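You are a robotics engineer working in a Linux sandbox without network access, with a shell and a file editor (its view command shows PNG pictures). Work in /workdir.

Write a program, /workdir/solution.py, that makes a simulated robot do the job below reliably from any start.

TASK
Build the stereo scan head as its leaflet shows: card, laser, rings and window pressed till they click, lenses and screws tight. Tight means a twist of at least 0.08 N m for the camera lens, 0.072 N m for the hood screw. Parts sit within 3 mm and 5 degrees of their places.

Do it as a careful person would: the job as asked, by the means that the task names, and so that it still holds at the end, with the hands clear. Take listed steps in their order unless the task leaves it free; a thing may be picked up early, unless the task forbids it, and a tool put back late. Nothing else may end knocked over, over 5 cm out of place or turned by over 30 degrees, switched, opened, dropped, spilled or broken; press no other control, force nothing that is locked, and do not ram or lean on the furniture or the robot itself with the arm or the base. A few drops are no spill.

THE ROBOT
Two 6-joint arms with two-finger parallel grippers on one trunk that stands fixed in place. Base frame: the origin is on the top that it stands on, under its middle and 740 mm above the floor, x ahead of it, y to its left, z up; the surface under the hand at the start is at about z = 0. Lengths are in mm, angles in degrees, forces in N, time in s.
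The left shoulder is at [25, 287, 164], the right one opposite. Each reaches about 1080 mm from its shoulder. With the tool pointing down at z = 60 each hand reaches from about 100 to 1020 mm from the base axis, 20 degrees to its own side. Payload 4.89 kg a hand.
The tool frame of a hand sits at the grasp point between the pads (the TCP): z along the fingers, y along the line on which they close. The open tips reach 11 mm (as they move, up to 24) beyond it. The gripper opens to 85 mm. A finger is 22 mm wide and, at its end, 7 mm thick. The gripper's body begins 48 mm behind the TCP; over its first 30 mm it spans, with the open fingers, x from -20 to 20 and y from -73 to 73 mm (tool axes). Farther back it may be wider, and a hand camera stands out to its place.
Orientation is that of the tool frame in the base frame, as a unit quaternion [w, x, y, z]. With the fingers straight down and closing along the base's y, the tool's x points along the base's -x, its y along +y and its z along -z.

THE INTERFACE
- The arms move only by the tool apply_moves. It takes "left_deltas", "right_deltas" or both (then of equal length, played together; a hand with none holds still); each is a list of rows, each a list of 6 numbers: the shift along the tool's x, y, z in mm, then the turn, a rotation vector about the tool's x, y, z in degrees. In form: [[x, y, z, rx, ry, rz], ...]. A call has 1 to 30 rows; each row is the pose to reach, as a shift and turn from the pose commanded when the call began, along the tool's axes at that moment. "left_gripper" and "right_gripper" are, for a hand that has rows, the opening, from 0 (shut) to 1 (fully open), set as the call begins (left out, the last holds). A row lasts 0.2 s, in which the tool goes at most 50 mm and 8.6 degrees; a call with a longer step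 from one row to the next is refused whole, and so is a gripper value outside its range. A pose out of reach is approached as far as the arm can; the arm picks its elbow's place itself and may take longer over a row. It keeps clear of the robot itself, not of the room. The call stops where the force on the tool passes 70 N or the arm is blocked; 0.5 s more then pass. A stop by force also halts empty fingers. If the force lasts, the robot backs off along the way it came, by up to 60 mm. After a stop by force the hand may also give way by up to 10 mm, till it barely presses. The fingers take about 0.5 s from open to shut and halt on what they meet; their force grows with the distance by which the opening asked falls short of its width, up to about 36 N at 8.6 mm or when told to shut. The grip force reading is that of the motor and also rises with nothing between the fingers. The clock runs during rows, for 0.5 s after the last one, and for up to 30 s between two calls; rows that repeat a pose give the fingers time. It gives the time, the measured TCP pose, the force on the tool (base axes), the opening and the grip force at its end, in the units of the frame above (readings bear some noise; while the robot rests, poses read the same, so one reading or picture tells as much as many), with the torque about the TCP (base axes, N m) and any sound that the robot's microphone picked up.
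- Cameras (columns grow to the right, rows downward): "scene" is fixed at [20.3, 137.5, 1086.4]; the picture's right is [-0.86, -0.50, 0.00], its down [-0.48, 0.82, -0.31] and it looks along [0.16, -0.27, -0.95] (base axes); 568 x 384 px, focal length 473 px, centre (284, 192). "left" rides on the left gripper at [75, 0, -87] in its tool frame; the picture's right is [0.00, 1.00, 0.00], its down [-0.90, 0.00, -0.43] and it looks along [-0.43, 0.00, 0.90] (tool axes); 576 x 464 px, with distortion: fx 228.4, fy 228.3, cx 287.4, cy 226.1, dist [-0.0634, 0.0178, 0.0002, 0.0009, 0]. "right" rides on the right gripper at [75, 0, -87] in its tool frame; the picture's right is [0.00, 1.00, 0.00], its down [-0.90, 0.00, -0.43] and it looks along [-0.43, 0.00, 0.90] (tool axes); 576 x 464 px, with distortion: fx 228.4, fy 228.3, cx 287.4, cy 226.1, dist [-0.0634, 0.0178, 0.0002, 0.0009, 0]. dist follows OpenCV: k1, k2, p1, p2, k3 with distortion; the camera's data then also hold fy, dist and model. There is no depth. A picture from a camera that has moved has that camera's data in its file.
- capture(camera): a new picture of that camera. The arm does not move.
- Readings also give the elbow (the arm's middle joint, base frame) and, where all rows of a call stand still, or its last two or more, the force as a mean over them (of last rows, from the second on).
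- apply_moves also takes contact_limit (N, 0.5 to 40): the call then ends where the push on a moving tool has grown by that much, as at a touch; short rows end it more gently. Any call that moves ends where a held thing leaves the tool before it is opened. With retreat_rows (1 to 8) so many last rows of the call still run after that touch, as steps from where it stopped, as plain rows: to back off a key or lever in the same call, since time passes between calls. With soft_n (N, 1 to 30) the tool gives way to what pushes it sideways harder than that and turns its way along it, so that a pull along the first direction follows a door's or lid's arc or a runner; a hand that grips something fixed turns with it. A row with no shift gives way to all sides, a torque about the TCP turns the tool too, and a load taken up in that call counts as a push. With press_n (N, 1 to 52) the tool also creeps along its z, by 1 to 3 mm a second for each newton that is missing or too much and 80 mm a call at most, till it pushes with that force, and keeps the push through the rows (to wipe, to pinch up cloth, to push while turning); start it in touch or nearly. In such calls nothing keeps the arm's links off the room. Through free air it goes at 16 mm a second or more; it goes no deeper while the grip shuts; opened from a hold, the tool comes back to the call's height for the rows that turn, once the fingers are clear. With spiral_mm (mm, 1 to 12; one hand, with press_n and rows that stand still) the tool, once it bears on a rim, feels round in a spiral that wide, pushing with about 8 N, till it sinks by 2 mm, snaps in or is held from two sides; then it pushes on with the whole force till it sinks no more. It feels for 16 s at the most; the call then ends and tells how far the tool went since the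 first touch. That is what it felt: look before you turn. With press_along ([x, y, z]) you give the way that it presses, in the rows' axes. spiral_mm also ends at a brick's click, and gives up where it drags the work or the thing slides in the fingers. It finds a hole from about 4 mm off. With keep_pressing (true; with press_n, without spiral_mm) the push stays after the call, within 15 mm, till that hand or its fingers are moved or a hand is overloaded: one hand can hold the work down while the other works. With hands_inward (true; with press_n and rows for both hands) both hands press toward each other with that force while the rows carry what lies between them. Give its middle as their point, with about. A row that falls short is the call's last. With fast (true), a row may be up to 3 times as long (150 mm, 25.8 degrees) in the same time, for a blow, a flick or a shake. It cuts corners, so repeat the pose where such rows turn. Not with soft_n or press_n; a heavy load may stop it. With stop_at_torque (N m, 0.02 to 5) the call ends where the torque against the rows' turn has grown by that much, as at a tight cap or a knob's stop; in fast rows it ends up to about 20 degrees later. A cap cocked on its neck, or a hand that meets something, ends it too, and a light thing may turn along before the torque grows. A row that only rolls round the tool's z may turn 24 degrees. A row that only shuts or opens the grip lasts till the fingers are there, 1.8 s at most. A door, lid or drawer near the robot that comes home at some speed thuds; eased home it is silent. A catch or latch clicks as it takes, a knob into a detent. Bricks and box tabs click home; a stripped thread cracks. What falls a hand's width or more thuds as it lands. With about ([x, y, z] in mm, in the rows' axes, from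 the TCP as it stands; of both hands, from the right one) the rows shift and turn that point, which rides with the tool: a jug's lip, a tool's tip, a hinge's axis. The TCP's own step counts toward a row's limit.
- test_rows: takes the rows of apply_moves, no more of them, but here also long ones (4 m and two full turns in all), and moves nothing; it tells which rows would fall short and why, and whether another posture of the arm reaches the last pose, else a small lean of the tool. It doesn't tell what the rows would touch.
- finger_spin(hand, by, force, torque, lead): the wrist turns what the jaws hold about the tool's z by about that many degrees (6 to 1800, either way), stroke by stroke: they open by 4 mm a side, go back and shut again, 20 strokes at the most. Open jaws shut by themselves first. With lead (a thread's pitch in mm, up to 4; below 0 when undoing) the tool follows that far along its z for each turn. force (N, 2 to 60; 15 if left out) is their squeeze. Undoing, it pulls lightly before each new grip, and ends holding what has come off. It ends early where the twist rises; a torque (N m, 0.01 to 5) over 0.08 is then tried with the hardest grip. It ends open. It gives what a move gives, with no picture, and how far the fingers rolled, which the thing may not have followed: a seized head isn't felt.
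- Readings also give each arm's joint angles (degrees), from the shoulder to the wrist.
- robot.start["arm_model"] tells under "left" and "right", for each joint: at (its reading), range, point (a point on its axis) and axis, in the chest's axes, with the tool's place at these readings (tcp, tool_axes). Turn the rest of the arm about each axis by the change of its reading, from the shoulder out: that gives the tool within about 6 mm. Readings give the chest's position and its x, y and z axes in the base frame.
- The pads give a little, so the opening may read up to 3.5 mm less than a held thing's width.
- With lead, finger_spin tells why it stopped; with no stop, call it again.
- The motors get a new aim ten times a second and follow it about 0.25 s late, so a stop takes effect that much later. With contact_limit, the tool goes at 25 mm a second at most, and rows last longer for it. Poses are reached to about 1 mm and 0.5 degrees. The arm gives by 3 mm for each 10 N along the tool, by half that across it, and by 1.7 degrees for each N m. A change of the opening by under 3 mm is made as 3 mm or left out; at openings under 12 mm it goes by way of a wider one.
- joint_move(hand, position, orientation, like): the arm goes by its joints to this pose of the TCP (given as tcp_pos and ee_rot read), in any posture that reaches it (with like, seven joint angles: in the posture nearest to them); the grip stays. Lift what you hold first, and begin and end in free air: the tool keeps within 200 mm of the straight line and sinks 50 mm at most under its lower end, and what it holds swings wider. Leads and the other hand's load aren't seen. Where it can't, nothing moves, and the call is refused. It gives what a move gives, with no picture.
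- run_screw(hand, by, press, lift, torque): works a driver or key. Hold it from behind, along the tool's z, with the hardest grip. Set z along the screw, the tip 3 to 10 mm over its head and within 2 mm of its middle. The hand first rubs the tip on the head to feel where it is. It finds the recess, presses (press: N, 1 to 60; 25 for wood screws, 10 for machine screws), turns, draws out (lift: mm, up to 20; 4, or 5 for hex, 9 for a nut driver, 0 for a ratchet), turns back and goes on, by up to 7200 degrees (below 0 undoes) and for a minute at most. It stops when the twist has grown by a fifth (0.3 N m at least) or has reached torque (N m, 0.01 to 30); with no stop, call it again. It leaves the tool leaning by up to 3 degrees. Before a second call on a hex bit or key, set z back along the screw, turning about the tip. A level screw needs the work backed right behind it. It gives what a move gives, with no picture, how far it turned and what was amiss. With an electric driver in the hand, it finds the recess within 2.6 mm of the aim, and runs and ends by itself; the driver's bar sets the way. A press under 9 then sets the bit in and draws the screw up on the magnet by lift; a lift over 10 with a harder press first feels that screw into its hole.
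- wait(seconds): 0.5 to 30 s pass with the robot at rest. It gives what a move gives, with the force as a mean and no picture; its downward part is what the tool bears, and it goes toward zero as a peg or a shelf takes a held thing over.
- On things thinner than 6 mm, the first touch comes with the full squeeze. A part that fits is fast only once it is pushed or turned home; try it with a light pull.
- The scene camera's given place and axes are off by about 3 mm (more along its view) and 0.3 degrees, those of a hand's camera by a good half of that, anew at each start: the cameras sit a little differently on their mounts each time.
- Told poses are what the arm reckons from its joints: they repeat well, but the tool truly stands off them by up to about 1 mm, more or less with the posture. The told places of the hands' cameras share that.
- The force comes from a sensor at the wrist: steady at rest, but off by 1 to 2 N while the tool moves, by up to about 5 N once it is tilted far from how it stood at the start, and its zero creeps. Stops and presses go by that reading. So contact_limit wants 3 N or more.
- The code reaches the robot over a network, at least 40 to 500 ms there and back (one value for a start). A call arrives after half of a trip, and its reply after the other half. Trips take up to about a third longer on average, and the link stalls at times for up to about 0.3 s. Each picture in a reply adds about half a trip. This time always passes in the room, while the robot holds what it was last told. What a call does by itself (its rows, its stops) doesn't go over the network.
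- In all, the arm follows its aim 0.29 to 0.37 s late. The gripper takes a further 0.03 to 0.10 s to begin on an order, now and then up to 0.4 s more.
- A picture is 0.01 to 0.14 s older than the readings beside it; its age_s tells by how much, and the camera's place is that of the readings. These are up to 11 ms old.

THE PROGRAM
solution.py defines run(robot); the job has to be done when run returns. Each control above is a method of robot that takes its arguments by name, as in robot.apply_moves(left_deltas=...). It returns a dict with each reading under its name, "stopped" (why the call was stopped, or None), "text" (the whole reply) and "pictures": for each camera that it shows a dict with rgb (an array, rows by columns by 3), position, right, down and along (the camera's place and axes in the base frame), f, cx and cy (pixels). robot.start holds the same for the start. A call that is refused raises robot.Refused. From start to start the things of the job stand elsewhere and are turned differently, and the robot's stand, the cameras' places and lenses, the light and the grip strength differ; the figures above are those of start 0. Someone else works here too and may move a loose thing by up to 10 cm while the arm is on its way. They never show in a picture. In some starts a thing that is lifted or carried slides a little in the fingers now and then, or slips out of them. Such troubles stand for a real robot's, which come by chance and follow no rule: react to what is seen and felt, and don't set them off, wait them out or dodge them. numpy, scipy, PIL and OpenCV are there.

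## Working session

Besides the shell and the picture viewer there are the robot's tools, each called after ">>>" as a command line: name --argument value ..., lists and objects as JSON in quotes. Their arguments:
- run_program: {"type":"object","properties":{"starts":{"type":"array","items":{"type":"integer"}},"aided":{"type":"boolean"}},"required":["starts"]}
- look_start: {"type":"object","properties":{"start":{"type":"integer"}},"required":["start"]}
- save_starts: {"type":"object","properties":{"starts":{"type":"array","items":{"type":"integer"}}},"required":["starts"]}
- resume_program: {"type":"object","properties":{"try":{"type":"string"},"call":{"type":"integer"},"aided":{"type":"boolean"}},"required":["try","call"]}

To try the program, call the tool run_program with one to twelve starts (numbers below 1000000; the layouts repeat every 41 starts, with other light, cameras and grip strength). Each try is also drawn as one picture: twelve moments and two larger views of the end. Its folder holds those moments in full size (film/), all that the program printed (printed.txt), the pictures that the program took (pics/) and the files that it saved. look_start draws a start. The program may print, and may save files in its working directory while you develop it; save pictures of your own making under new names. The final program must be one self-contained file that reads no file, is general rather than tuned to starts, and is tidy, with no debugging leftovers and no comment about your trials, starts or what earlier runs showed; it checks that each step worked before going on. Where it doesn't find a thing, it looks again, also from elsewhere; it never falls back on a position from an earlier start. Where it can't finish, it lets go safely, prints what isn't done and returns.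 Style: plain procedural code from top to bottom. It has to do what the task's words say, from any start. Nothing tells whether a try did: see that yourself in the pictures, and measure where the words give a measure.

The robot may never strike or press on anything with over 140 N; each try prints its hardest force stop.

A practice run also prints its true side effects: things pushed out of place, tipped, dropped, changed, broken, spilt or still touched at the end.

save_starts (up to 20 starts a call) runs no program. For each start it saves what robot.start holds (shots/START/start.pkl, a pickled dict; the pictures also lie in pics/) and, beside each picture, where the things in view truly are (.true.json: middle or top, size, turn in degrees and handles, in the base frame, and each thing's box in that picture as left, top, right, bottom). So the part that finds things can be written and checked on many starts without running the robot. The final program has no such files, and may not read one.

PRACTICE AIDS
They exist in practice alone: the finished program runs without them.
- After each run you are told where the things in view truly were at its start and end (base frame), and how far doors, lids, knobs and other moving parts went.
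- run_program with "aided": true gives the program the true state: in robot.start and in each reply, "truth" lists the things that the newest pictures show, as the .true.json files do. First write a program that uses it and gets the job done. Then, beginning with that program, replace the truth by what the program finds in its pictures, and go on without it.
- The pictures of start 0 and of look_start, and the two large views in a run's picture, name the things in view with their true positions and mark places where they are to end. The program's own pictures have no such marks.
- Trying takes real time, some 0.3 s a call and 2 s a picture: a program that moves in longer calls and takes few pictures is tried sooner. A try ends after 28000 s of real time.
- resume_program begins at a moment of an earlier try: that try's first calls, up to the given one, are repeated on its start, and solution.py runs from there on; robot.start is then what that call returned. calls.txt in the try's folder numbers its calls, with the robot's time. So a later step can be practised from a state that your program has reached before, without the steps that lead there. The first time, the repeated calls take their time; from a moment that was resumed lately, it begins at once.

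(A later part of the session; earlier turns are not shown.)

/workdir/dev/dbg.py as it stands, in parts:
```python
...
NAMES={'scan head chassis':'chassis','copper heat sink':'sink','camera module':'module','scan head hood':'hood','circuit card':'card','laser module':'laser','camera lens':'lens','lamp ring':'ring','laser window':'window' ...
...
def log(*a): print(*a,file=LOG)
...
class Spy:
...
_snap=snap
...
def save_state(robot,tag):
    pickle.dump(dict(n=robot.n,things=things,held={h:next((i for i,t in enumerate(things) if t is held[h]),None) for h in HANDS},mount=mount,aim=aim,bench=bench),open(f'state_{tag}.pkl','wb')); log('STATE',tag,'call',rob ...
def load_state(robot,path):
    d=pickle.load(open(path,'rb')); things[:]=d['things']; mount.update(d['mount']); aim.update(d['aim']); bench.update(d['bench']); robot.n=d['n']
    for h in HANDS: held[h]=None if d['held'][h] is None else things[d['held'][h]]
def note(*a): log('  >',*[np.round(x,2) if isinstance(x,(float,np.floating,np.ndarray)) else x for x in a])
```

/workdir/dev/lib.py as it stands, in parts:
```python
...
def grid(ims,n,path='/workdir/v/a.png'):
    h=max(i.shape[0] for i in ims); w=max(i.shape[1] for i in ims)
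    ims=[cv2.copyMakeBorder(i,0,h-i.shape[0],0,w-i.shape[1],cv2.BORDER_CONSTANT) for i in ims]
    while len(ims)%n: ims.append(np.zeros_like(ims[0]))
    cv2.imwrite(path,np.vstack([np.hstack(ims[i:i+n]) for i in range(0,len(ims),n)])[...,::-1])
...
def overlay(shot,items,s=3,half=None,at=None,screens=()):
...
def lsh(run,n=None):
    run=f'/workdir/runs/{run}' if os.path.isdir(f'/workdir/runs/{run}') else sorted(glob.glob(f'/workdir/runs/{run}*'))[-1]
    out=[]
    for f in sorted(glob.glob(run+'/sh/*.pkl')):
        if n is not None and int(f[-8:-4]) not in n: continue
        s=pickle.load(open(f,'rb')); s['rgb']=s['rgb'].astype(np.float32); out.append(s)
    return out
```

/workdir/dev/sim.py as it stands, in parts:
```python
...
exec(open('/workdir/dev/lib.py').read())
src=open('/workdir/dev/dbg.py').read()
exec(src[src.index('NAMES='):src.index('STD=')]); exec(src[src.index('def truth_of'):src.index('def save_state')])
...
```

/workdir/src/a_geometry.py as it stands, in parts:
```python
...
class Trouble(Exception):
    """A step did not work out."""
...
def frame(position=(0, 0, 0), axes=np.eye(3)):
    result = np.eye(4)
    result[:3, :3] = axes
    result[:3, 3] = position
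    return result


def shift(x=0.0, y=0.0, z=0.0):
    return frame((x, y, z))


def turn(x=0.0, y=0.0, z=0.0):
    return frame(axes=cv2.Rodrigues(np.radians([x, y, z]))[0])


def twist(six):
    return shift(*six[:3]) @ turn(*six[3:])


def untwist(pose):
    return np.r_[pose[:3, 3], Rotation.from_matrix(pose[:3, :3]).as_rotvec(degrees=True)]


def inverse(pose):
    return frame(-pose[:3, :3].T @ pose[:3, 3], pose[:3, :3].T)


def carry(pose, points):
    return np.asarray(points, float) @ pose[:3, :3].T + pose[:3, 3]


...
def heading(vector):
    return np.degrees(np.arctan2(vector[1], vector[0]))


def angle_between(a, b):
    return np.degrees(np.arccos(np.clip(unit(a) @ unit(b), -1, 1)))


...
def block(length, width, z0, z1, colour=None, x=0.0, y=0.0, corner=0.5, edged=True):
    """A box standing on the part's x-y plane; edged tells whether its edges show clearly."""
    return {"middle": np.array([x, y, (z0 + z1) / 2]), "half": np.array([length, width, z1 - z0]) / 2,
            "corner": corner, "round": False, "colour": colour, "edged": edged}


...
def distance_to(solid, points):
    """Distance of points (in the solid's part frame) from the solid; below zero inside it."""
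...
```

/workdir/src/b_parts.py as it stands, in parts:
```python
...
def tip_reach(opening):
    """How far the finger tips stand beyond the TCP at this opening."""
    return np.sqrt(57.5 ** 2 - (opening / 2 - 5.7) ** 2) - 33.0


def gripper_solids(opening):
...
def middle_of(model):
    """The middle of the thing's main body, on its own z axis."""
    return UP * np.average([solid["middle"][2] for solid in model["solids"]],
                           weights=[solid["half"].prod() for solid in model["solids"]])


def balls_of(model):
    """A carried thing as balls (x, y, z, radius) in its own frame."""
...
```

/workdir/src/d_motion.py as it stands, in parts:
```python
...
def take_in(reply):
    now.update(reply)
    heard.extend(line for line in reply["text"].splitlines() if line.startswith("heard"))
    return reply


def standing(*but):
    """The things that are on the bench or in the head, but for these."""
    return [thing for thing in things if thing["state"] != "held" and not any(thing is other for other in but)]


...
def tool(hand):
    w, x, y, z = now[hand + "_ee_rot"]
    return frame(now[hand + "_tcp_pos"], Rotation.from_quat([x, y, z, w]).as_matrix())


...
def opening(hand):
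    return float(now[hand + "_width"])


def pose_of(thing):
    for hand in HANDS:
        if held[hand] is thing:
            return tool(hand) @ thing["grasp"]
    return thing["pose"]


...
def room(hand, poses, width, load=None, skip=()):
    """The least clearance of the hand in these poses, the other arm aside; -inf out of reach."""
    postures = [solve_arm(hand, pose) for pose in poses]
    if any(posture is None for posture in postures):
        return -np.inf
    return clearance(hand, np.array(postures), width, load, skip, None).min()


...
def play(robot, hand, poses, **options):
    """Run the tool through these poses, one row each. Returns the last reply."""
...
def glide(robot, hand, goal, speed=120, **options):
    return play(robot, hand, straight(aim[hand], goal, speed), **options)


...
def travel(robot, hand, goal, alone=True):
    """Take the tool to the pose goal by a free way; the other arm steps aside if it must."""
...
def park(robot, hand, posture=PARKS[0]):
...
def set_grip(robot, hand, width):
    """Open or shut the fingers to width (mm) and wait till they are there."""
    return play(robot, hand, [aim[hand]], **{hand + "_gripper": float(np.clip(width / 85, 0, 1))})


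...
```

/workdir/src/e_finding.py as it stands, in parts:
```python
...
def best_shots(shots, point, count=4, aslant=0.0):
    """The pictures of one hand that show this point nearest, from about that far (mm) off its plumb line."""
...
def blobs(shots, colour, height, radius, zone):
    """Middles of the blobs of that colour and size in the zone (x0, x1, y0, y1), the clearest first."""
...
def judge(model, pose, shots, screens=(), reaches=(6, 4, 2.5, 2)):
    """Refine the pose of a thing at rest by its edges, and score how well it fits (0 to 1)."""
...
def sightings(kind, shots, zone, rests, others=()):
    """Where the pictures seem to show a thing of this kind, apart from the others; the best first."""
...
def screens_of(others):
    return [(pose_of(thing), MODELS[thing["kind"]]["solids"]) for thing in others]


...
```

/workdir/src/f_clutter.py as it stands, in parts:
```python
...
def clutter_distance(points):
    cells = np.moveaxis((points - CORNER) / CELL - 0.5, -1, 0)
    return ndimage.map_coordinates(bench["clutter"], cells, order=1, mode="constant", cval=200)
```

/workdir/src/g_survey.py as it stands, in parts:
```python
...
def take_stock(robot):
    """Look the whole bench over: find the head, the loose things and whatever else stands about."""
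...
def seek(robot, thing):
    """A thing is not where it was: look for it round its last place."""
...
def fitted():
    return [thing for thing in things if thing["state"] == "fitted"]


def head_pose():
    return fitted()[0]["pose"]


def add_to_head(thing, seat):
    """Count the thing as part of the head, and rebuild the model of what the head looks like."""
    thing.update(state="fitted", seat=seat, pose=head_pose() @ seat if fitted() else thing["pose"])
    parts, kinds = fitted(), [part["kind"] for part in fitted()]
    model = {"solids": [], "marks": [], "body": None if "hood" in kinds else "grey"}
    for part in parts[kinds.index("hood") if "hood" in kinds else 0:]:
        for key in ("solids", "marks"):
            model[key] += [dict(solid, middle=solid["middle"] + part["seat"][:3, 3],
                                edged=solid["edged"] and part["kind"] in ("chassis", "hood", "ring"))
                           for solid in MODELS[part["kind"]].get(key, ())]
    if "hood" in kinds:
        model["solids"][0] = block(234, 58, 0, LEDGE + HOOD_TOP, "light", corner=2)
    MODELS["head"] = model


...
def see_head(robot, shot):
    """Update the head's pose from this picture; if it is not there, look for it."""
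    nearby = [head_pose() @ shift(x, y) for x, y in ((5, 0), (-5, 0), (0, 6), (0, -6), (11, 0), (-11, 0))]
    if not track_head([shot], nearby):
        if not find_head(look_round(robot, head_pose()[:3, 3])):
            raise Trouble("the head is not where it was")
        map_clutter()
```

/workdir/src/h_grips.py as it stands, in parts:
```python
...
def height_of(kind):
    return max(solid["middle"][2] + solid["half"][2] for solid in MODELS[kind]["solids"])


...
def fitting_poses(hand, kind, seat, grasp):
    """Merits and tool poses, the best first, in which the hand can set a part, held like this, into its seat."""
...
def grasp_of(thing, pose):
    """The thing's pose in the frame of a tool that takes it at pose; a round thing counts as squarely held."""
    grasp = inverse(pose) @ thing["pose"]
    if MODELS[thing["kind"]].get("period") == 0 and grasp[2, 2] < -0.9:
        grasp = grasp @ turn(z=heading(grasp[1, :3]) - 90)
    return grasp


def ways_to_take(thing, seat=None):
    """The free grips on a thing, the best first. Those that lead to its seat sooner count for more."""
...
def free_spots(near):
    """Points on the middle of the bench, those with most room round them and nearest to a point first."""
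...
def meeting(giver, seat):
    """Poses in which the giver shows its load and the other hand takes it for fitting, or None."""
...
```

```bash
cd /workdir && cat > src/i_handling.py <<'EOF'


# ---------------------------------------------------------------- taking things and putting them down

def look_closely(thing, shot):
    """Correct a loose thing's pose from a close picture. Tells whether it is there."""
    kind, pose = thing["kind"], thing["pose"]
    model, others = MODELS[kind], standing(thing)
    middle = carry(pose, middle_of(model))
    guesses = [pose]
    if "views" in model:
        guesses = [pose @ shift(x=along) @ turn(z=flip) for along in (0, -5, 5) for flip in (0, 180)]
    elif kind == "sink" or abs(pose[2, 2]) < 0.9:
        guesses += [shift(*middle) @ turn(z=90 if kind == "sink" else 180) @ shift(*-middle) @ pose]
    found = [judge(model, guess, [shot], screens_of(others)) for guess in guesses]
    if "views" not in model:
        zone = (middle[0] - 45, middle[0] + 45, middle[1] - 45, middle[1] + 45)
        rest = min(model["rests"], key=lambda rest: np.linalg.norm(rest[2, :3] - pose[2, :3]))
        found += sightings(kind, [shot], zone, [rest], others)
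    best = max(found, key=lambda sighting: sighting["score"] + 0.02 * (sighting is found[0]))
    note("close", kind, np.array([sighting["score"] for sighting in found]), best["alike"], untwist(inverse(pose) @ best["pose"]))
    if best["score"] > model.get("sure", 0.6) - 0.1:
        thing["pose"] = best["pose"]
    return best["score"] > model.get("sure", 0.6) - 0.1


def check_grasp(hand, shots):
    """Correct how a thing sits in the fingers, in case it has slid."""
    thing, pivot = held[hand], tool(hand) @ shift(z=15)
    model, results = MODELS[thing["kind"]], []
    screens = [(tool(side), gripper_solids(opening(side))) for side in HANDS]
    for x, z, tilt in [(0, 0, 0), (0, 4, 0), (0, 9, 0), (4, 0, 0), (-4, 0, 0), (0, 0, 10), (0, 0, -10)]:
        guess = pivot @ shift(x, 0, z) @ turn(y=tilt) @ inverse(pivot) @ pose_of(thing)
        pose, share, count = fit(model, guess, shots, (1.5, 0.2, 1.5, 0.3, 3, 0.5), pivot, (4, 3, 2, 2), screens)
        results.append((share * (count > 14) + 0.08 * (not results), pose))
    share, pose = max(results, key=lambda result: result[0])
    change = untwist(inverse(pivot) @ pose @ inverse(pose_of(thing)) @ pivot)
    note("grasp", thing["kind"], np.array([result[0] for result in results]), count, change)
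    if share > 0.5 and (np.abs(change) > (1.6, 9, 2.5, 9, 3.5, 9)).any():
        note("SLID")
        thing["grasp"] = inverse(tool(hand)) @ pivot @ twist(change * (1, 0, 1, 0, 1, 0)) @ inverse(pivot) @ pose_of(thing)


def shut_on(robot, hand, width):
    """Close the fingers. Tells whether they met something of that width."""
    set_grip(robot, hand, 0)
    if opening(hand) > width + 2:
        play(robot, hand, [aim[hand]] * 2)
    return max(width - 3.5, 2) < opening(hand) < width + 2


def release(robot, hand, margin):
    """Open the fingers by a margin. Returns the thing they held, with its last pose."""
    thing = held[hand]
    thing.update(pose=pose_of(thing), state="loose")
    held[hand] = None
    set_grip(robot, hand, opening(hand) + margin)
    return thing


def approach(robot, thing, seat):
    """Bring a hand over a thing and look at it. Returns the way to take it, or None if it isn't there."""
    for attempt in range(4):
        ways = ways_to_take(thing, seat)
        if not ways:
            raise Trouble(f"there is no room to take the {thing['kind']}")
        way = ways[0]
        if attempt:
            near = [other for other in ways if other["hand"] == hand and other["merit"] > way["merit"] - 6
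                    and np.abs(untwist(inverse(hover) @ other["pose"]) - (0, 0, STAND_OFF, 0, 0, 0)).max() < 9]
            if near:
                return near[0]
        hand, hover = way["hand"], way["pose"] @ shift(z=-STAND_OFF)
        note("way", thing["kind"], hand, way["merit"], way["direct"], way["opening"], angle_between(hover[:3, 2], -UP))
        set_grip(robot, hand, way["opening"])
        travel(robot, hand, hover)
        if not look_closely(thing, snap(robot, hand)):
            return None
    raise Trouble(f"the {thing['kind']} does not keep still")


def fetch(robot, thing, seat=None):
    """Pick a loose thing up, or else find out where it has gone."""
    way = None if thing.get("astray") else approach(robot, thing, seat)
    if way is None:
        seek(robot, thing)
        return
    hand, pose, kind = way["hand"], way["pose"], thing["kind"]
    if abs(opening(hand) - way["opening"]) > 3:
        set_grip(robot, hand, way["opening"])
    glide(robot, hand, pose @ shift(z=-STAND_OFF + 8))
    glide(robot, hand, pose @ shift(z=-5), 40, contact_limit=5)
    if np.linalg.norm(tool(hand)[:3, 3] - pose[:3, 3]) < 7:
        glide(robot, hand, pose @ shift(z=1.2 if way["width"] < 5.5 else 0.3), 8, contact_limit=3)
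        if way["width"] < 5.5:
            glide(robot, hand, shift(z=0.6) @ aim[hand])
    short = (inverse(tool(hand)) @ pose)[2, 3]
    note("short", short)
    if short > 2.5 or not shut_on(robot, hand, way["width"]):
        set_grip(robot, hand, way["opening"])
        glide(robot, hand, pose @ shift(z=-STAND_OFF), 60)
        raise Trouble(f"the {hand} hand missed the {kind}")
    thing.update(grasp=grasp_of(thing, pose @ shift(*(inverse(pose) @ tool(hand))[:3, 3] * (1, 0, 1))),
                 state="held", width=opening(hand), ground=thing["pose"])
    thing["ground"] = pose @ grasp_of(thing, pose)
    held[hand] = thing
    glide(robot, hand, pose @ shift(z=-STAND_OFF), 60)
    check_grasp(hand, [snap(robot, hand)])


def lay_down(robot, hand, pose):
    """Set the thing in this hand down on the bench, at pose."""
    thing = held[hand]
    goal = pose @ inverse(thing["grasp"])
    travel(robot, hand, shift(z=STAND_OFF + 5) @ goal)
    glide(robot, hand, shift(z=14) @ goal, 60, contact_limit=5)
    glide(robot, hand, shift(z=-2) @ goal, 12, contact_limit=3)
    release(robot, hand, 14)
    thing["pose"] = pose
    glide(robot, hand, aim[hand] @ shift(z=-STAND_OFF), 60)


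def places_for(hand, swings):
    """Free poses on the bench for the thing in this hand, lying as it last did; the nearest first."""
    thing = held[hand]
    middle = carry(thing["ground"], middle_of(MODELS[thing["kind"]])) * (1, 1, 0)
    for spot, swing in itertools.product(free_spots(middle)[:160], swings):
        pose = shift(*spot) @ turn(z=swing) @ shift(*-middle) @ thing["ground"]
        goal = pose @ inverse(thing["grasp"])
        if room(hand, [goal, goal @ shift(z=-STAND_OFF), shift(z=STAND_OFF) @ goal], thing["width"] + 14) > 4:
            balls = balls_of(MODELS[thing["kind"]])
            points = carry(pose, balls[:, :3])
            free = [distance_to(solid, carry(inverse(place), points)) for place, solids in screens_of(standing()) for solid in solids]
            if (np.min([clutter_distance(points), *free], 0) - balls[:, 3]).min() > 10:
                yield pose


def put_aside(robot, hand, seat=None):
    """Put the thing in this hand down; with a seat, where it can be taken for that."""
    thing = held[hand]
    for count, pose in enumerate(places_for(hand, (0, -45, 45, -90, 90, 180))):
        trial = dict(thing, pose=pose, state="loose")
        if seat is None or count > 40 or any(way["merit"] > 22 for way in ways_to_take(trial, seat)[:1]):
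            lay_down(robot, hand, pose)
            return
    raise Trouble(f"there is no free place for the {thing['kind']}")


def hand_over(robot, giver, shown, grip):
    """Pass the thing to the other hand, which takes it by its top."""
    thing, taker = held[giver], OTHER[giver]
    width = GRIPS[thing["kind"]][1]
    set_grip(robot, taker, width + 14)
    travel(robot, giver, shown)
    check_grasp(giver, [snap(robot, giver)])
    travel(robot, taker, pose_of(thing) @ grip @ shift(z=-STAND_OFF), alone=False)
    check_grasp(giver, [snap(robot, giver), snap(robot, taker)])
    pose = pose_of(thing) @ grip
    glide(robot, taker, pose @ shift(z=-22), 80)
    glide(robot, taker, pose, 25, contact_limit=5)
    note("handover", untwist(inverse(pose) @ tool(taker)))
    taken = np.linalg.norm(tool(taker)[:3, 3] - pose[:3, 3]) < 2.5 and shut_on(robot, taker, width)
    if taken:
        release(robot, giver, 12)
        held[taker] = thing
        thing.update(state="held", width=opening(taker), grasp=inverse(grip), ground=shift(*pose[:2, 3]))
        thing["grasp"] = grasp_of(dict(thing, pose=pose @ inverse(grip)), pose)
    else:
        set_grip(robot, taker, width + 14)
    glide(robot, taker, pose @ shift(z=-STAND_OFF), 80)
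    if not taken:
        raise Trouble(f"the {taker} hand missed the {thing['kind']}")
EOF
cat > src/j_fitting.py <<'EOF'


# ---------------------------------------------------------------- fitting a part

# How far above its seat a part enters the head, and how far above it a snap or a thread first bears.
ENTRIES = {"card": (8, 2), "sink": (8, 0), "laser": (8, 2), "module": (8, 0), "hood": (42, 0), "screw": (22, 4.7),
           "lens": (18, 3.2), "ring": (30, 1), "window": (6, 1.5)}
CLICKING = ("card", "laser", "ring", "window")
TWIST = {"screw": 0.11, "lens": 0.125}


def clicked(since):
    return any(word in line for line in heard[since:] for word in ("snap", "click"))


def press(robot, hand, force, **options):
    """Push along the tool with this force, then ease off again."""
    play(robot, hand, [aim[hand]] * (3 if options else 10), press_n=force, **options)
    aim[hand] = tool(hand)
    play(robot, hand, [aim[hand]] * 6, press_n=2)
    aim[hand] = tool(hand)


def line_up(robot, hand, seat):
    """Bring the part over its seat and look at both. Returns the tool's pose at the seat, or None."""
    thing, goal = held[hand], None
    kind = thing["kind"]
    rise = shift(z=ENTRIES[kind][0] + (38 if seat[2, 3] < DECK and kind != "hood" else 28))
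    for _ in range(4):
        poses = [pose for _, pose in fitting_poses(hand, kind, seat, thing["grasp"])]
        near = [pose for pose in poses if goal is not None and np.abs(untwist(inverse(goal) @ pose)).max() < 6]
        if near or not poses:
            return near[0] if near else None
        goal = poses[0]
        hovers = [rise @ goal @ shift(y=aside) for aside in ((75, -75, 0) if kind == "hood" else (0,))]
        travel(robot, hand, max(hovers, key=lambda hover: min(room(hand, [hover], thing["width"], thing), 12)))
        shot = snap(robot, hand)
        check_grasp(hand, [shot])
        see_head(robot, shot)
    raise Trouble("the head does not keep still")


def insert(robot, hand, goal):
    """Lower the part into its seat, feeling for the opening if need be, and press it home if it has to click."""
    kind, since = held[hand]["kind"], len(heard)
    depth, bears = ENTRIES[kind]
    above = shift(z=depth + 14) @ goal
    if np.linalg.norm(tool(hand)[:3, 3] - above[:3, 3]) > 40:
        travel(robot, hand, shift(z=14) @ above)
    glide(robot, hand, above, 80)
    glide(robot, hand, shift(z=depth + 4) @ goal, 25, contact_limit=4)
    glide(robot, hand, shift(z=-2) @ goal, 12, contact_limit=4)
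    note("first contact", kind, tool(hand)[:3, 3] - goal[:3, 3])
    if tool(hand)[2, 3] - goal[2, 3] > bears + 2.5:
        press(robot, hand, 10, spiral_mm=3.5)
        note("after spiral", tool(hand)[:3, 3] - goal[:3, 3])
    if tool(hand)[2, 3] - goal[2, 3] > bears + 3.5:
        glide(robot, hand, shift(z=14) @ above, 60)
        raise Trouble(f"the {kind} does not go in")
    for force in (25, 34) if kind in CLICKING else ():
        if not clicked(since):
            press(robot, hand, force)
            note("pressed", force, clicked(since), tool(hand)[:3, 3] - goal[:3, 3])


def feel_top(robot, hand, pose, top, width=0.0):
    """By how much what the finger tips touch under pose is higher than top. They end just over it."""
    level = frame((pose[0, 3], pose[1, 3], top + tip_reach(width)), pose[:3, :3])
    glide(robot, hand, shift(z=16) @ level, 80)
    set_grip(robot, hand, width)
    glide(robot, hand, shift(z=-7) @ level, 9, contact_limit=3)
    excess = tool(hand)[2, 3] - level[2, 3]
    note("top", excess)
    glide(robot, hand, shift(z=excess + 1.3) @ level)
    return excess


def screw_in(robot, hand, pose, kind):
    """Turn the part under pose in, stroke by stroke, till its twist has risen. Tells whether it did."""
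    arc, lead = STROKES[kind], 0.5 if kind == "lens" else 0.01
    for stroke in range(int((3200 if kind == "screw" else 1800) / arc)):
        if stroke or kind == "screw":
            pose = frame(tool(hand)[:3, 3] * UP + pose[:3, 3] * (1, 1, 0), pose[:3, :3]) if kind == "lens" else pose
            turned = heading(-tool(hand)[:3, 0]) - heading(-pose[:3, 0])
            start = -((turned + 180) % 360 - 180)
            play(robot, hand, [pose @ turn(z=angle) for angle in np.linspace(start, -arc / 2, int(abs(start + arc / 2) / 20) + 2)[1:]])
        reply = take_in(robot.finger_spin(hand=hand, by=arc if stroke or kind == "screw" else arc / 2, torque=TWIST[kind], lead=lead))
        aim[hand] = tool(hand)
        if reply["stopped"]:
            note("spin", stroke, reply["stopped"])
            return "twist" in reply["stopped"]
    return False


def fit_part(robot, hand, seat):
    """Set the part in this hand into its seat, make it fast and check that it is."""
    thing, since = held[hand], len(heard)
    kind = thing["kind"]
    goal = line_up(robot, hand, seat)
    if goal is None:
        return
    insert(robot, hand, goal)
    top = carry(head_pose() @ seat, (0, 0, height_of(kind)))[2]
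    over = frame(tool(hand)[:3, 3], goal[:3, :3])
    if kind == "lens":
        held[hand], thing["state"] = None, "loose"
        sound = screw_in(robot, hand, over, kind)
    else:
        release(robot, hand, 7)
        sound = clicked(since) or kind not in CLICKING
    if kind == "screw":
        excess = feel_top(robot, hand, over, head_pose()[2, 3] + LEDGE + HOOD_TOP, 17)
        sound = screw_in(robot, hand, aim[hand], kind)
        over = frame(tool(hand)[:3, 3], goal[:3, :3])
    glide(robot, hand, shift(z=8) @ aim[hand], 40)
    excess = 0.0 if kind in ("ring", "lens") else feel_top(robot, hand, over, top)
    glide(robot, hand, shift(z=STAND_OFF) @ aim[hand])
    note("fitted", kind, sound, excess)
    add_to_head(thing, seat)
EOF
cat > src/k_job.py <<'EOF'


# ---------------------------------------------------------------- the job

# The leaflet's steps after the chassis: each part and its seat, in the chassis's frame.
ROOF = LEDGE + HOOD_TOP
STEPS = [("card", shift(0, SLOT_Y, LEDGE)), ("sink", shift(*SINK_AT, LEDGE)), ("laser", shift(*LASER_AT, LEDGE)),
         *[("module", shift(side * CAMERA_X, 0, LEDGE)) for side in (1, -1)], ("hood", shift(z=LEDGE)),
         *[("screw", shift(side * SCREW_X, 0, ROOF - 22)) for side in (1, -1)],
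         *[("lens", shift(side * CAMERA_X, 0, 37.5)) for side in (1, -1)],
         *[("ring", shift(side * CAMERA_X, 0, ROOF)) for side in (1, -1)], ("window", shift(*LASER_AT, ROOF))]


def loose(kind):
    return [thing for thing in things if thing["kind"] == kind and thing["state"] == "loose"]


def advance(robot, kind, seat):
    """Do the next thing that brings a part of this kind into its seat."""
    hand = next((hand for hand in HANDS if held[hand] is not None), None)
    if hand is None and not loose(kind):
        take_stock(robot)
    elif hand is None:
        merits = [max([way["merit"] for way in ways_to_take(thing, seat)], default=-99) for thing in loose(kind)]
        fetch(robot, loose(kind)[int(np.argmax(merits))], seat)
    elif fitting_poses(hand, kind, seat, held[hand]["grasp"]):
        fit_part(robot, hand, seat)
    else:
        poses = meeting(hand, seat)
        if poses:
            hand_over(robot, hand, *poses)
        else:
            put_aside(robot, hand, seat)


def do_step(robot, kind, seat):
    """Work at one step till it is done, recovering from what goes wrong on the way."""
    done = len(fitted())
    for _ in range(16):
        try:
            advance(robot, kind, seat)
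        except (Trouble, robot.Refused) as trouble:
            print(trouble)
            note("TROUBLE", trouble)
        if len(fitted()) > done:
            return
    raise Trouble(f"the {kind} could not be fitted")


def start_up(robot):
    take_in(robot.start)
    bench["fixtures"] = [(np.eye(4), [block(400, 2000, 0, 265, x=720)])]
    for hand in HANDS:
        aim[hand] = tool(hand)
        glide(robot, hand, shift(z=max(345 - aim[hand][2, 3], 1)) @ aim[hand])
EOF
cat >> dev/dbg.py <<'EOF'
def truth_list():
    t=TRUTH.get('last') or []
    return t['things'] if isinstance(t,dict) else t
def audit():
    """compare beliefs with the newest truth"""
    out=[]
    for t in things:
        c=carry(pose_of(t),(0,0,max(s['middle'][2]+s['half'][2] for s in MODELS[t['kind']]['solids'])/2))
        m=[u for u in truth_list() if NAMES.get(u['name'])==t['kind']]
        if m:
            u=min(m,key=lambda u:np.linalg.norm(c-u['centre'])); d=np.array(u['centre'])-c
            if t['state']=='held': log('  TRUE held',t['kind'],'off in tool axes',np.round(tool(next(h for h in HANDS if held[h] is t))[:3,:3].T@d,1),'tilt',u['tilt'],'believed',round(angle_between(pose_of(t)[:3,2],UP),1))
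_snap2=snap
def snap(robot,hand):
    s=_snap(robot,hand); s['n']=robot.n; s['tools']={h:tool(h) for h in HANDS}; s['openings']={h:opening(h) for h in HANDS}
    s['by']=sys._getframe(1).f_code.co_name; s['truth']=TRUTH.get('last'); s['mount']={h:mount[h].copy() for h in HANDS}
    s['things']=[dict(t,pose=pose_of(t)) for t in things]
    os.makedirs('sh',exist_ok=True); pickle.dump(dict(s,rgb=s['rgb'].astype(np.float16)),open(f"sh/{robot.n:04d}.pkl",'wb'))
    log(f"#{robot.n} snap {hand} by {s['by']}")
    if held[hand] and 'last' in TRUTH: audit()
    return s
EOF
cat > solution.py <<'EOF'
exec(open('/workdir/dev/dbg.py').read())
def run(robot):
    robot=Spy(robot); start_up(robot); take_stock(robot); note('cpu',time.process_time())
    add_to_head(loose('chassis')[0],shift()); save_state(robot,'stock')
    for i,(kind,seat) in enumerate(STEPS):
        log('=====',i,kind); do_step(robot,kind,seat); save_state(robot,f'{i}')
    for h in HANDS: park(robot,h)
    note('cpu',time.process_time())
EOF
python - <<'EOF'
import re
s=open('/workdir/dev/dbg.py').read()
s=s.replace("open(f'state_{tag}.pkl','wb')); log(","open(f'state_{tag}.pkl','wb')); log(")
s=s.replace("    for h in HANDS: held[h]=None if d['held'][h] is None else things[d['held'][h]]\n","    for h in HANDS: held[h]=None if d['held'][h] is None else things[d['held'][h]]\n    if fitted(): add_to_head(fitted()[-1],fitted()[-1]['seat'])\n")
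open('/workdir/dev/dbg.py','w').write(s)
s=open('/workdir/src/g_survey.py').read()
s=s.replace('''    return [thing for thing in things if thing["state"] == "fitted"]''','''    return sorted([thing for thing in things if thing["state"] == "fitted"], key=lambda thing: thing["rank"])''')
s=s.replace('''thing.update(state="fitted", seat=seat, pose=head_pose() @ seat if fitted() else thing["pose"])''','''thing.update(pose=head_pose() @ seat if fitted() else thing["pose"], rank=thing.get("rank", len(fitted())))
    thing.update(state="fitted", seat=seat)''')
open('/workdir/src/g_survey.py','w').write(s)
EOF
```

```text
(no output)
```

>>> run_program --starts '[8]' --aided true

```text
start 8: the program crashed; ended at 1686 s after 1001 calls; force stops 0; side effects: none; picture: runs/022_start8/film.png
truly, at the start (base frame, mm): scan head chassis middle [320.0, -96.0, 23.0], turned -91.0 degrees; copper heat sink middle [88.0, -236.0, 17.0], turned 144.0 degrees; camera module middle [248.0, 71.0, 18.0], turned -16.0 degrees; camera module middle [191.0, -19.0, 18.0], turned 64.0 degrees; scan head hood middle [405.0, -100.0, 25.0], turned -87.0 degrees; circuit card middle [435.0, -304.0, 22.0], turned -89.0 degrees; laser module middle [500.0, -240.0, 10.0], turned 157.0 degrees; camera lens middle [279.0, -256.0, 13.0], turned 112.0 degrees; camera lens middle [116.0, -101.0, 13.0], turned -50.0 degrees; hood screw middle [526.0, -360.0, 3.0], turned -134.0 degrees; lamp ring middle [535.0, 195.0, 6.0], turned -47.0 degrees; hood screw middle [511.0, -300.0, 3.0], turned -179.0 degrees; lamp ring middle [128.0, 69.0, 6.0], turned 146.0 degrees; laser window middle [246.0, -193.0, 8.0], turned -149.0 degrees; scan head leaflet middle [642.0, -100.0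, 133.0], turned -90.0 degrees; cross screwdriver middle [496.0, -64.0, 15.0], turned -82.0 degrees
truly, at the end (base frame, mm): scan head chassis middle [319.0, -88.0, 23.0], turned -92.0 degrees; copper heat sink middle [88.0, -236.0, 17.0], turned 144.0 degrees; camera module middle [248.0, 71.0, 18.0], turned -16.0 degrees; camera module middle [191.0, -19.0, 18.0], turned 64.0 degrees; scan head hood middle [426.0, -36.0, 25.0], turned -88.0 degrees; circuit card middle [335.0, -86.0, 28.0], turned -92.0 degrees; laser module middle [500.0, -240.0, 10.0], turned 157.0 degrees; camera lens middle [279.0, -256.0, 13.0], turned 112.0 degrees; camera lens middle [116.0, -101.0, 13.0], turned -50.0 degrees; hood screw middle [526.0, -360.0, 3.0], turned -134.0 degrees; lamp ring middle [535.0, 195.0, 6.0], turned -47.0 degrees; hood screw middle [511.0, -300.0, 3.0], turned -179.0 degrees; lamp ring middle [128.0, 69.0, 6.0], turned 146.0 degrees; laser window middle [246.0, -193.0, 8.0], turned -149.0 degrees; set-up leaflet middle [642.0, 470.0, 133.0], turned -90.0 degrees
Traceback (most recent call last):
  File "solution.py", line 6, in run
    log('=====',i,kind); do_step(robot,kind,seat); save_state(robot,f'{i}')
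                         ~~~~~~~^^^^^^^^^^^^^^^^^
  File "/workdir/src/k_job.py", line 47, in do_step
    raise Trouble(f"the {kind} could not be fitted")
<run_path>.Trouble: the sink could not be fitted
```

```bash
cd /workdir && dev/lg 022 200 | grep -n -v "snap .* by survey" | grep -v "^[0-9]*:#[0-9]* [0-9.]* {'\(left\|right\)': [0-9]*} " | head -120
```

```text
3:#3 4.5 {'left': 1, 'left_gripper': 0.10588235294117647} l:[474.4, -4.9, 345.1] F[-0.4, -0.1, -0.4] w10.0  
33:#33 38.4 {'right': 1, 'right_gripper': 0.10588235294117647} r:[559.0, -476.9, 345.1] F[-0.6, 0.1, -0.6] w9.2  
60:#60 snap left by calibrate
62:#62 snap left by calibrate
64:#64 snap left by calibrate
66:#66 snap left by calibrate
67:  > calibrated left chassis 0.94 [-0.61  2.47  0.21 -0.18  0.09 -0.2 ]
72:#71 snap right by calibrate
74:#73 snap right by calibrate
76:#75 snap right by calibrate
78:#77 snap right by calibrate
79:  > calibrated right chassis 0.97 [ 0.15  1.08 -2.4   0.1  -0.14  0.19]
80:  > found chassis 0.86 [318.98 -95.93   0.  ] [0. 0. 1.]
81:  > found hood 0.94 [ 404.43 -100.49    0.  ] [0. 0. 1.]
82:  > found holder 0.93 [ 411.72 -303.78    0.  ] [0. 0. 1.]
83:  > found driver 0.81 [ 510.33 -164.04    3.69] [-0.14  0.99  0.07]
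84:  > found card 0.54 [ 435.87 -304.32    4.  ] [0. 0. 1.]
85:  > found module 0.83 [191.   -19.25   0.  ] [0. 0. 1.]
86:  > found module 0.8 [248.12  71.01   0.  ] [0. 0. 1.]
87:  > found laser 0.78 [ 518.09 -248.09   10.  ] [-0.92  0.39  0.  ]
88:  > found window 0.91 [ 244.84 -192.62    0.  ] [0. 0. 1.]
89:  > found ring 0.8 [535.11 194.93   0.  ] [0. 0. 1.]
90:  > found ring 0.8 [128.3   68.72   0.  ] [0. 0. 1.]
91:  > found lens 0.77 [ 270.15 -236.94   12.  ] [ 0.39 -0.92  0.05]
92:  > found lens 0.7 [ 128.81 -118.28   12.  ] [-0.63  0.77  0.05]
93:  > found screw 0.73 [ 516.75 -370.4     1.77] [0.68 0.72 0.12]
94:  > found screw 0.72 [ 505.62 -288.14    1.77] [ 0.39 -0.91  0.12]
95:  > cpu 29.22
96:STATE stock call 77
97:===== 0 card
98:  > way card right 56.81 True 21.6 0.0
99:#78 141.4 {'right': 1, 'right_gripper': 0.25411764705882356} r:[325.1, -125.5, 95.5] F[0.8, 0.7, 0.4] w22.0  
101:#80 snap right by approach
102:  > close card [0.59 0.3  0.57 0.3  0.61 0.32] 0.6 [ 4.24 -0.41  0.    0.    0.   -0.17]
104:#82 147.8 {'right': 5, 'contact_limit': 5} r:[433.0, -308.6, 50.7] F[0.4, 0.6, 0.4] w22.0  
105:#83 149.5 {'right': 4, 'contact_limit': 3} r:[433.0, -308.6, 45.8] F[-0.2, 0.7, 0.4] w22.0  
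106:  > short 0.37
107:#84 150.9 {'right': 1, 'right_gripper': 0.0} r:[433.3, -308.6, 46.2] F[1.7, -0.1, 0.8] w5.6  
109:#86 snap right by fetch
110:  TRUE held card off in tool axes [ 4.5 -1.5  0.4] tilt 0 believed 0.1
111:  > grasp card [0.67 0.58 0.56 0.53 0.75 0.62 0.61] 56 [-3.99 -0.08  0.1   0.02  0.01 -0.16]
112:  > SLID
114:#88 snap right by line_up
115:  TRUE held card off in tool axes [ 8.7 -1.5  0.1] tilt 0 believed 0.3
116:  > grasp card [0.61 0.58 0.57 0.47 0.56 0.55 0.57] 47 [ 0.12 -0.06  0.01  0.14 -0.03 -0.05]
117:  > head 0.94 1 353 [-0.03 -0.42  0.    0.    0.   -0.08]
119:#90 159.1 {'right': 3, 'contact_limit': 4} r:[336.5, -92.5, 59.7] F[-0.2, 0.5, 0.1] w5.6  
120:#91 160.7 {'right': 6, 'contact_limit': 4} r:[336.7, -92.3, 56.2] F[1.0, -0.4, 1.5] w5.6 stopped in row 4 (right hand) TOUCH
121:  > first contact card [0.76 0.02 7.9 ]
122:#92 178.2 {'right': 3, 'press_n': 10, 'spiral_mm': 3.5} r:[336.2, -91.9, 51.8] F[2.1, -1.4, 6.6] w5.6  | the right tool went since the first touch: [-0.5, 0.5, -4.5] 
123:#93 180.2 {'right': 6, 'press_n': 2} r:[335.9, -91.8, 52.0] F[0.7, -0.7, 2.9] w5.6  
124:  > after spiral [-0.04  0.52  3.7 ]
125:#94 183.1 {'right': 10, 'press_n': 25} r:[336.1, -91.9, 51.3] F[-1.6, -4.9, 22.6] w5.6  
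126:#95 185.1 {'right': 6, 'press_n': 2} r:[336.0, -91.6, 51.7] F[0.8, 0.5, 0.8] w5.6  
127:  > pressed 25 False [0.06 0.72 3.4 ]
128:#96 187.9 {'right': 10, 'press_n': 34} r:[336.5, -91.7, 51.3] F[-5.7, -4.7, 33.3] w5.6  
129:#97 190.0 {'right': 6, 'press_n': 2} r:[336.2, -91.4, 51.6] F[1.0, 0.7, 0.3] w5.6  
130:  > pressed 34 False [0.26 0.92 3.3 ]
131:#98 191.2 {'right': 1, 'right_gripper': 0.14823529411764705} r:[336.1, -91.7, 50.3] F[0.3, 0.3, 0.0] w12.8  
134:#101 194.8 {'right': 1, 'right_gripper': 0.0} r:[336.0, -91.7, 84.0] F[0.4, 0.6, -0.7] w0.0  
135:#102 197.3 {'right': 13, 'contact_limit': 3} r:[335.7, -91.7, 71.4] F[-0.3, 0.2, 0.4] w0.0 stopped in row 9 (right hand) TOUCH
136:  > top 3.78
139:  > fitted card False 3.78
140:STATE 0 call 104
141:===== 1 sink
142:#105 200.9 {'left': 1, 'left_gripper': 0.10588235294117647} l:[431.0, 515.1, 467.0] F[-0.2, 0.3, -0.1] w10.0  
173:#136 240.6 {'right': 1, 'right_gripper': 0.10588235294117647} r:[431.7, -515.8, 467.3] F[0.7, 0.7, 0.1] w10.0  
199:  > head 0.91 1 3289 [-7.46 -0.57  0.    0.    0.   -0.87]
200:  > found hood 0.92 [426.86 -36.72   0.  ] [0. 0. 1.]
201:  > found holder 0.94 [ 409.64 -303.98    0.  ] [0. 0. 1.]
202:  > found driver 0.7 [ 509.36 -164.49    3.69] [-0.13  0.99  0.07]
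203:  > found module 0.82 [190.92 -19.27   0.  ] [0. 0. 1.]
204:  > found module 0.8 [248.2  71.1   0. ] [0. 0. 1.]
205:  > found laser 0.79 [ 518.01 -248.18   10.  ] [-0.92  0.39  0.  ]
206:  > found window 0.9 [ 244.79 -192.66    0.  ] [0. 0. 1.]
207:  > found ring 0.86 [535.19 195.47  11.8 ] [ 0. -0. -1.]
208:  > found ring 0.8 [128.51  68.79   0.  ] [0. 0. 1.]
209:  > found lens 0.76 [ 270.42 -236.78   12.  ] [ 0.39 -0.92  0.05]
210:  > found lens 0.72 [ 128.96 -118.23   12.  ] [-0.63  0.78  0.05]
211:  > found screw 0.82 [ 505.98 -107.47    1.77] [-0.26  0.96  0.12]
212:  > found screw 0.75 [ 516.54 -370.52    1.77] [0.7  0.71 0.12]
213:#162 299.9 {'left': 1, 'left_gripper': 0.10588235294117647} l:[431.4, 515.5, 465.5] F[-0.4, -0.1, -0.2] w10.0  
243:#192 334.8 {'right': 1, 'right_gripper': 0.10588235294117647} r:[430.8, -516.6, 465.9] F[0.2, 0.7, -0.5] w10.0  
269:  > head 0.9 1 2999 [0.03 0.86 0.   0.   0.   0.23]
270:  > found hood 0.92 [426.59 -36.82   0.  ] [0. 0. 1.]
271:  > found holder 0.92 [ 409.67 -303.89    0.  ] [0. 0. 1.]
272:  > found driver 0.68 [ 508.97 -164.83    3.69] [-0.13  0.99  0.07]
273:  > found module 0.81 [191.   -19.21   0.  ] [0. 0. 1.]
274:  > found module 0.8 [248.34  71.12   0.  ] [0. 0. 1.]
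275:  > found laser 0.78 [ 518.01 -248.13   10.  ] [-0.92  0.38  0.  ]
276:  > found window 0.92 [ 244.87 -192.71    0.  ] [0. 0. 1.]
277:  > found ring 0.86 [535.02 195.32  11.8 ] [ 0. -0. -1.]
278:  > found ring 0.8 [128.47  68.62   0.  ] [0. 0. 1.]
279:  > found lens 0.78 [ 270.37 -237.02   12.  ] [ 0.39 -0.92  0.05]
280:  > found lens 0.72 [ 129.   -118.11   12.  ] [-0.63  0.77  0.05]
281:  > found screw 0.84 [ 505.75 -108.09    1.77] [-0.27  0.96  0.12]
282:  > found screw 0.72 [ 505.83 -288.04    1.77] [ 0.35 -0.93  0.12]
283:#218 394.4 {'left': 1, 'left_gripper': 0.10588235294117647} l:[430.9, 515.9, 466.5] F[-0.4, -0.6, -0.2] w10.0  
313:#248 429.1 {'right': 1, 'right_gripper': 0.10588235294117647} r:[431.1, -515.8, 466.1] F[0.6, 2.0, -0.8] w10.0  
339:  > head 0.9 1 2997 [ 0.    0.15  0.    0.    0.   -0.02]
340:  > found hood 0.92 [426.78 -36.72   0.  ] [0. 0. 1.]
341:  > found holder 0.92 [ 409.58 -303.72    0.  ] [0. 0. 1.]
342:  > found driver 0.69 [ 509.25 -164.72    3.69] [-0.13  0.99  0.07]
343:  > found module 0.81 [191.14 -19.15   0.  ] [0. 0. 1.]
344:  > found module 0.79 [248.24  70.92   0.  ] [0. 0. 1.]
345:  > found laser 0.78 [ 518.   -247.94   10.  ] [-0.92  0.39  0.  ]
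346:  > found window 0.92 [ 244.9  -192.81    0.  ] [0. 0. 1.]
347:  > found ring 0.87 [128.49  68.81  11.8 ] [ 0. -0. -1.]
348:  > found ring 0.85 [535.19 195.63  11.8 ] [ 0. -0. -1.]
349:  > found lens 0.79 [ 270.32 -236.94   12.  ] [ 0.39 -0.92  0.05]
350:  > found lens 0.73 [ 129.05 -118.05   12.  ] [-0.63  0.77  0.05]
351:  > found screw 0.79 [ 505.96 -108.45    1.77] [-0.26  0.96  0.12]
352:  > found screw 0.76 [ 505.28 -288.11    1.77] [ 0.4  -0.91  0.12]
353:#274 488.5 {'left': 1, 'left_gripper': 0.10588235294117647} l:[431.0, 515.4, 466.7] F[-0.6, -0.6, 0.2] w10.0  
383:#304 523.3 {'right': 1, 'right_gripper': 0.10588235294117647} r:[430.1, -515.1, 466.9] F[-0.2, 1.6, -0.8] w10.0  
409:  > head 0.9 1 2987 [ 0.06 -0.09  0.    0.    0.    0.03]
410:  > found hood 0.92 [426.74 -36.8    0.  ] [0. 0. 1.]
411:  > found holder 0.92 [ 409.54 -303.8     0.  ] [0. 0. 1.]
412:  > found driver 0.69 [ 509.18 -164.84    3.69] [-0.13  0.99  0.07]
413:  > found module 0.81 [191.08 -19.2    0.  ] [0. 0. 1.]
```

View /workdir/runs/022_start8/film.png

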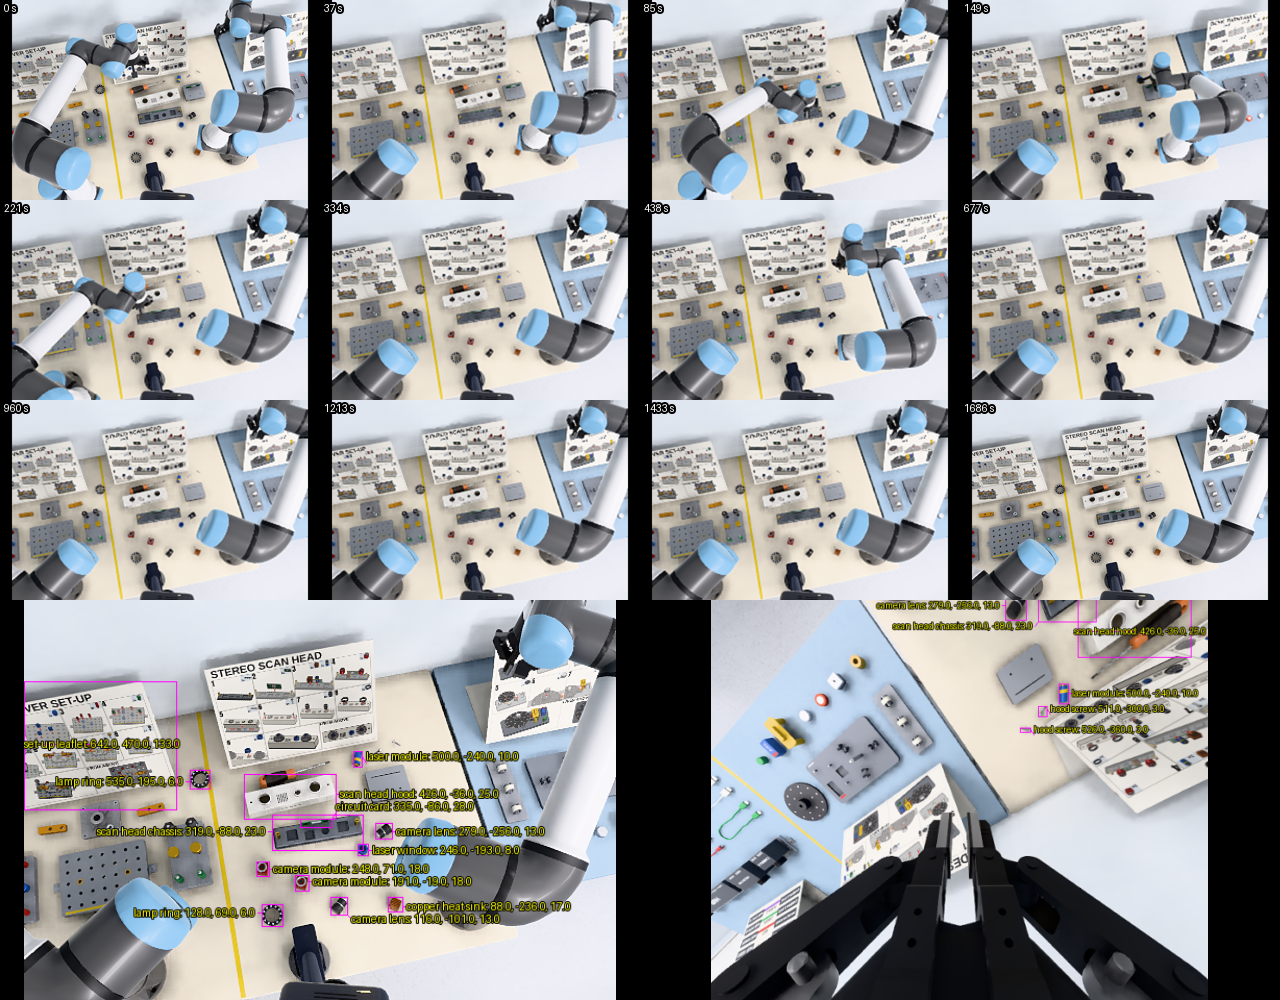

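```bash
cd /workdir && cat > dev/t.py <<'EOF'
exec(open('/workdir/dev/lib.py').read())
S=lsh('022',[80,86,88]); mount.update(S[-1]['mount']); ims=[]
for s in S:
    c=[t for t in s['things'] if t['kind']=='card'][0]
    ims.append(overlay(s,[(MODELS['card'],c['pose'])],s=3,half=(70,110)))
grid(ims,3)
S=[s for s in lsh('022',range(1,58)) if s['tool'][2,2]<-0.95]
for f in sightings('sink',S,BENCH,MODELS['sink']['rests'][:1]): print(f['alike'],f['share'],f['pose'][:3,3],heading(f['pose'][:3,0]))
print(blobs(S,'copper',14,12,BENCH)[:6])
V=best_shots(S,np.array([88,-236,14.]),3); P=shift(88,-236,0)@turn(z=144+90)
print(judge(MODELS['sink'],P,V))
grid([overlay(v,[(MODELS['sink'],P)],s=6,half=(30,30)) for v in V],3,'/workdir/v/b.png')
EOF
python dev/t.py
```

```text
0.7875855243747567 0.39873990067939546 [  87.48 -235.24    0.  ] 144.19078774375416
0.8334312716571735 0.19651281499181267 [  86.51 -237.04    0.  ] 53.2746890670556
0.7633519826644319 0.19269107499974672 [496.19 -50.97   0.  ] -175.94551200484997
0.6940881527517742 0.15425861870276938 [496.3  -50.82   0.  ] 93.64155537883283
0.7068072709916616 0.12698552905052318 [483.2   27.12   0.  ] 157.229262564359
0.4285410192624815 0.13414150374505868 [584.87 364.88   0.  ] 147.40887924322146
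0.7305244292753478 0.07373880586951247 [470.16 309.27   0.  ] 128.34765931567776
0.6120678094486693 0.08695605571853933 [469.88 309.98   0.  ] 64.3085899127489
0.4782271984213328 0.09912936835159329 [593.13 369.98   0.  ] 46.60047514208557
0.43241925884085974 0.0792067315227706 [590.51 363.16   0.  ] 82.36268564419179
0.40288173810574013 0.059293418022848314 [308.48 227.19   0.  ] -9.69233330855868
0.32995458204341627 0.05528816147059564 [307.79 311.06   0.  ] 105.73870603075746
0.3665593130987768 0.04389611986456187 [309.38 226.18   0.  ] 86.43610609753566
0.386734731113847 0.021039672896997676 [298.17 311.32   0.  ] -45.29051672255866
[[  88. -238.   14.]
 [ 494.  -52.   14.]
 [ 472.  312.   14.]
 [ 484.   30.   14.]
 [ 590.  358.   14.]
 [ 308.  232.   14.]]
{'pose': array([[  -0.59,    0.81,    0.  ,   86.5 ],
       [  -0.81,   -0.59,    0.  , -236.99],
       [   0.  ,    0.  ,    1.  ,    0.  ],
       [   0.  ,    0.  ,    0.  ,    1.  ]]), 'alike': np.float64(0.7218365264600327), 'share': 0.19503125522236137, 'score': np.float64(0.375207521007841)}
```

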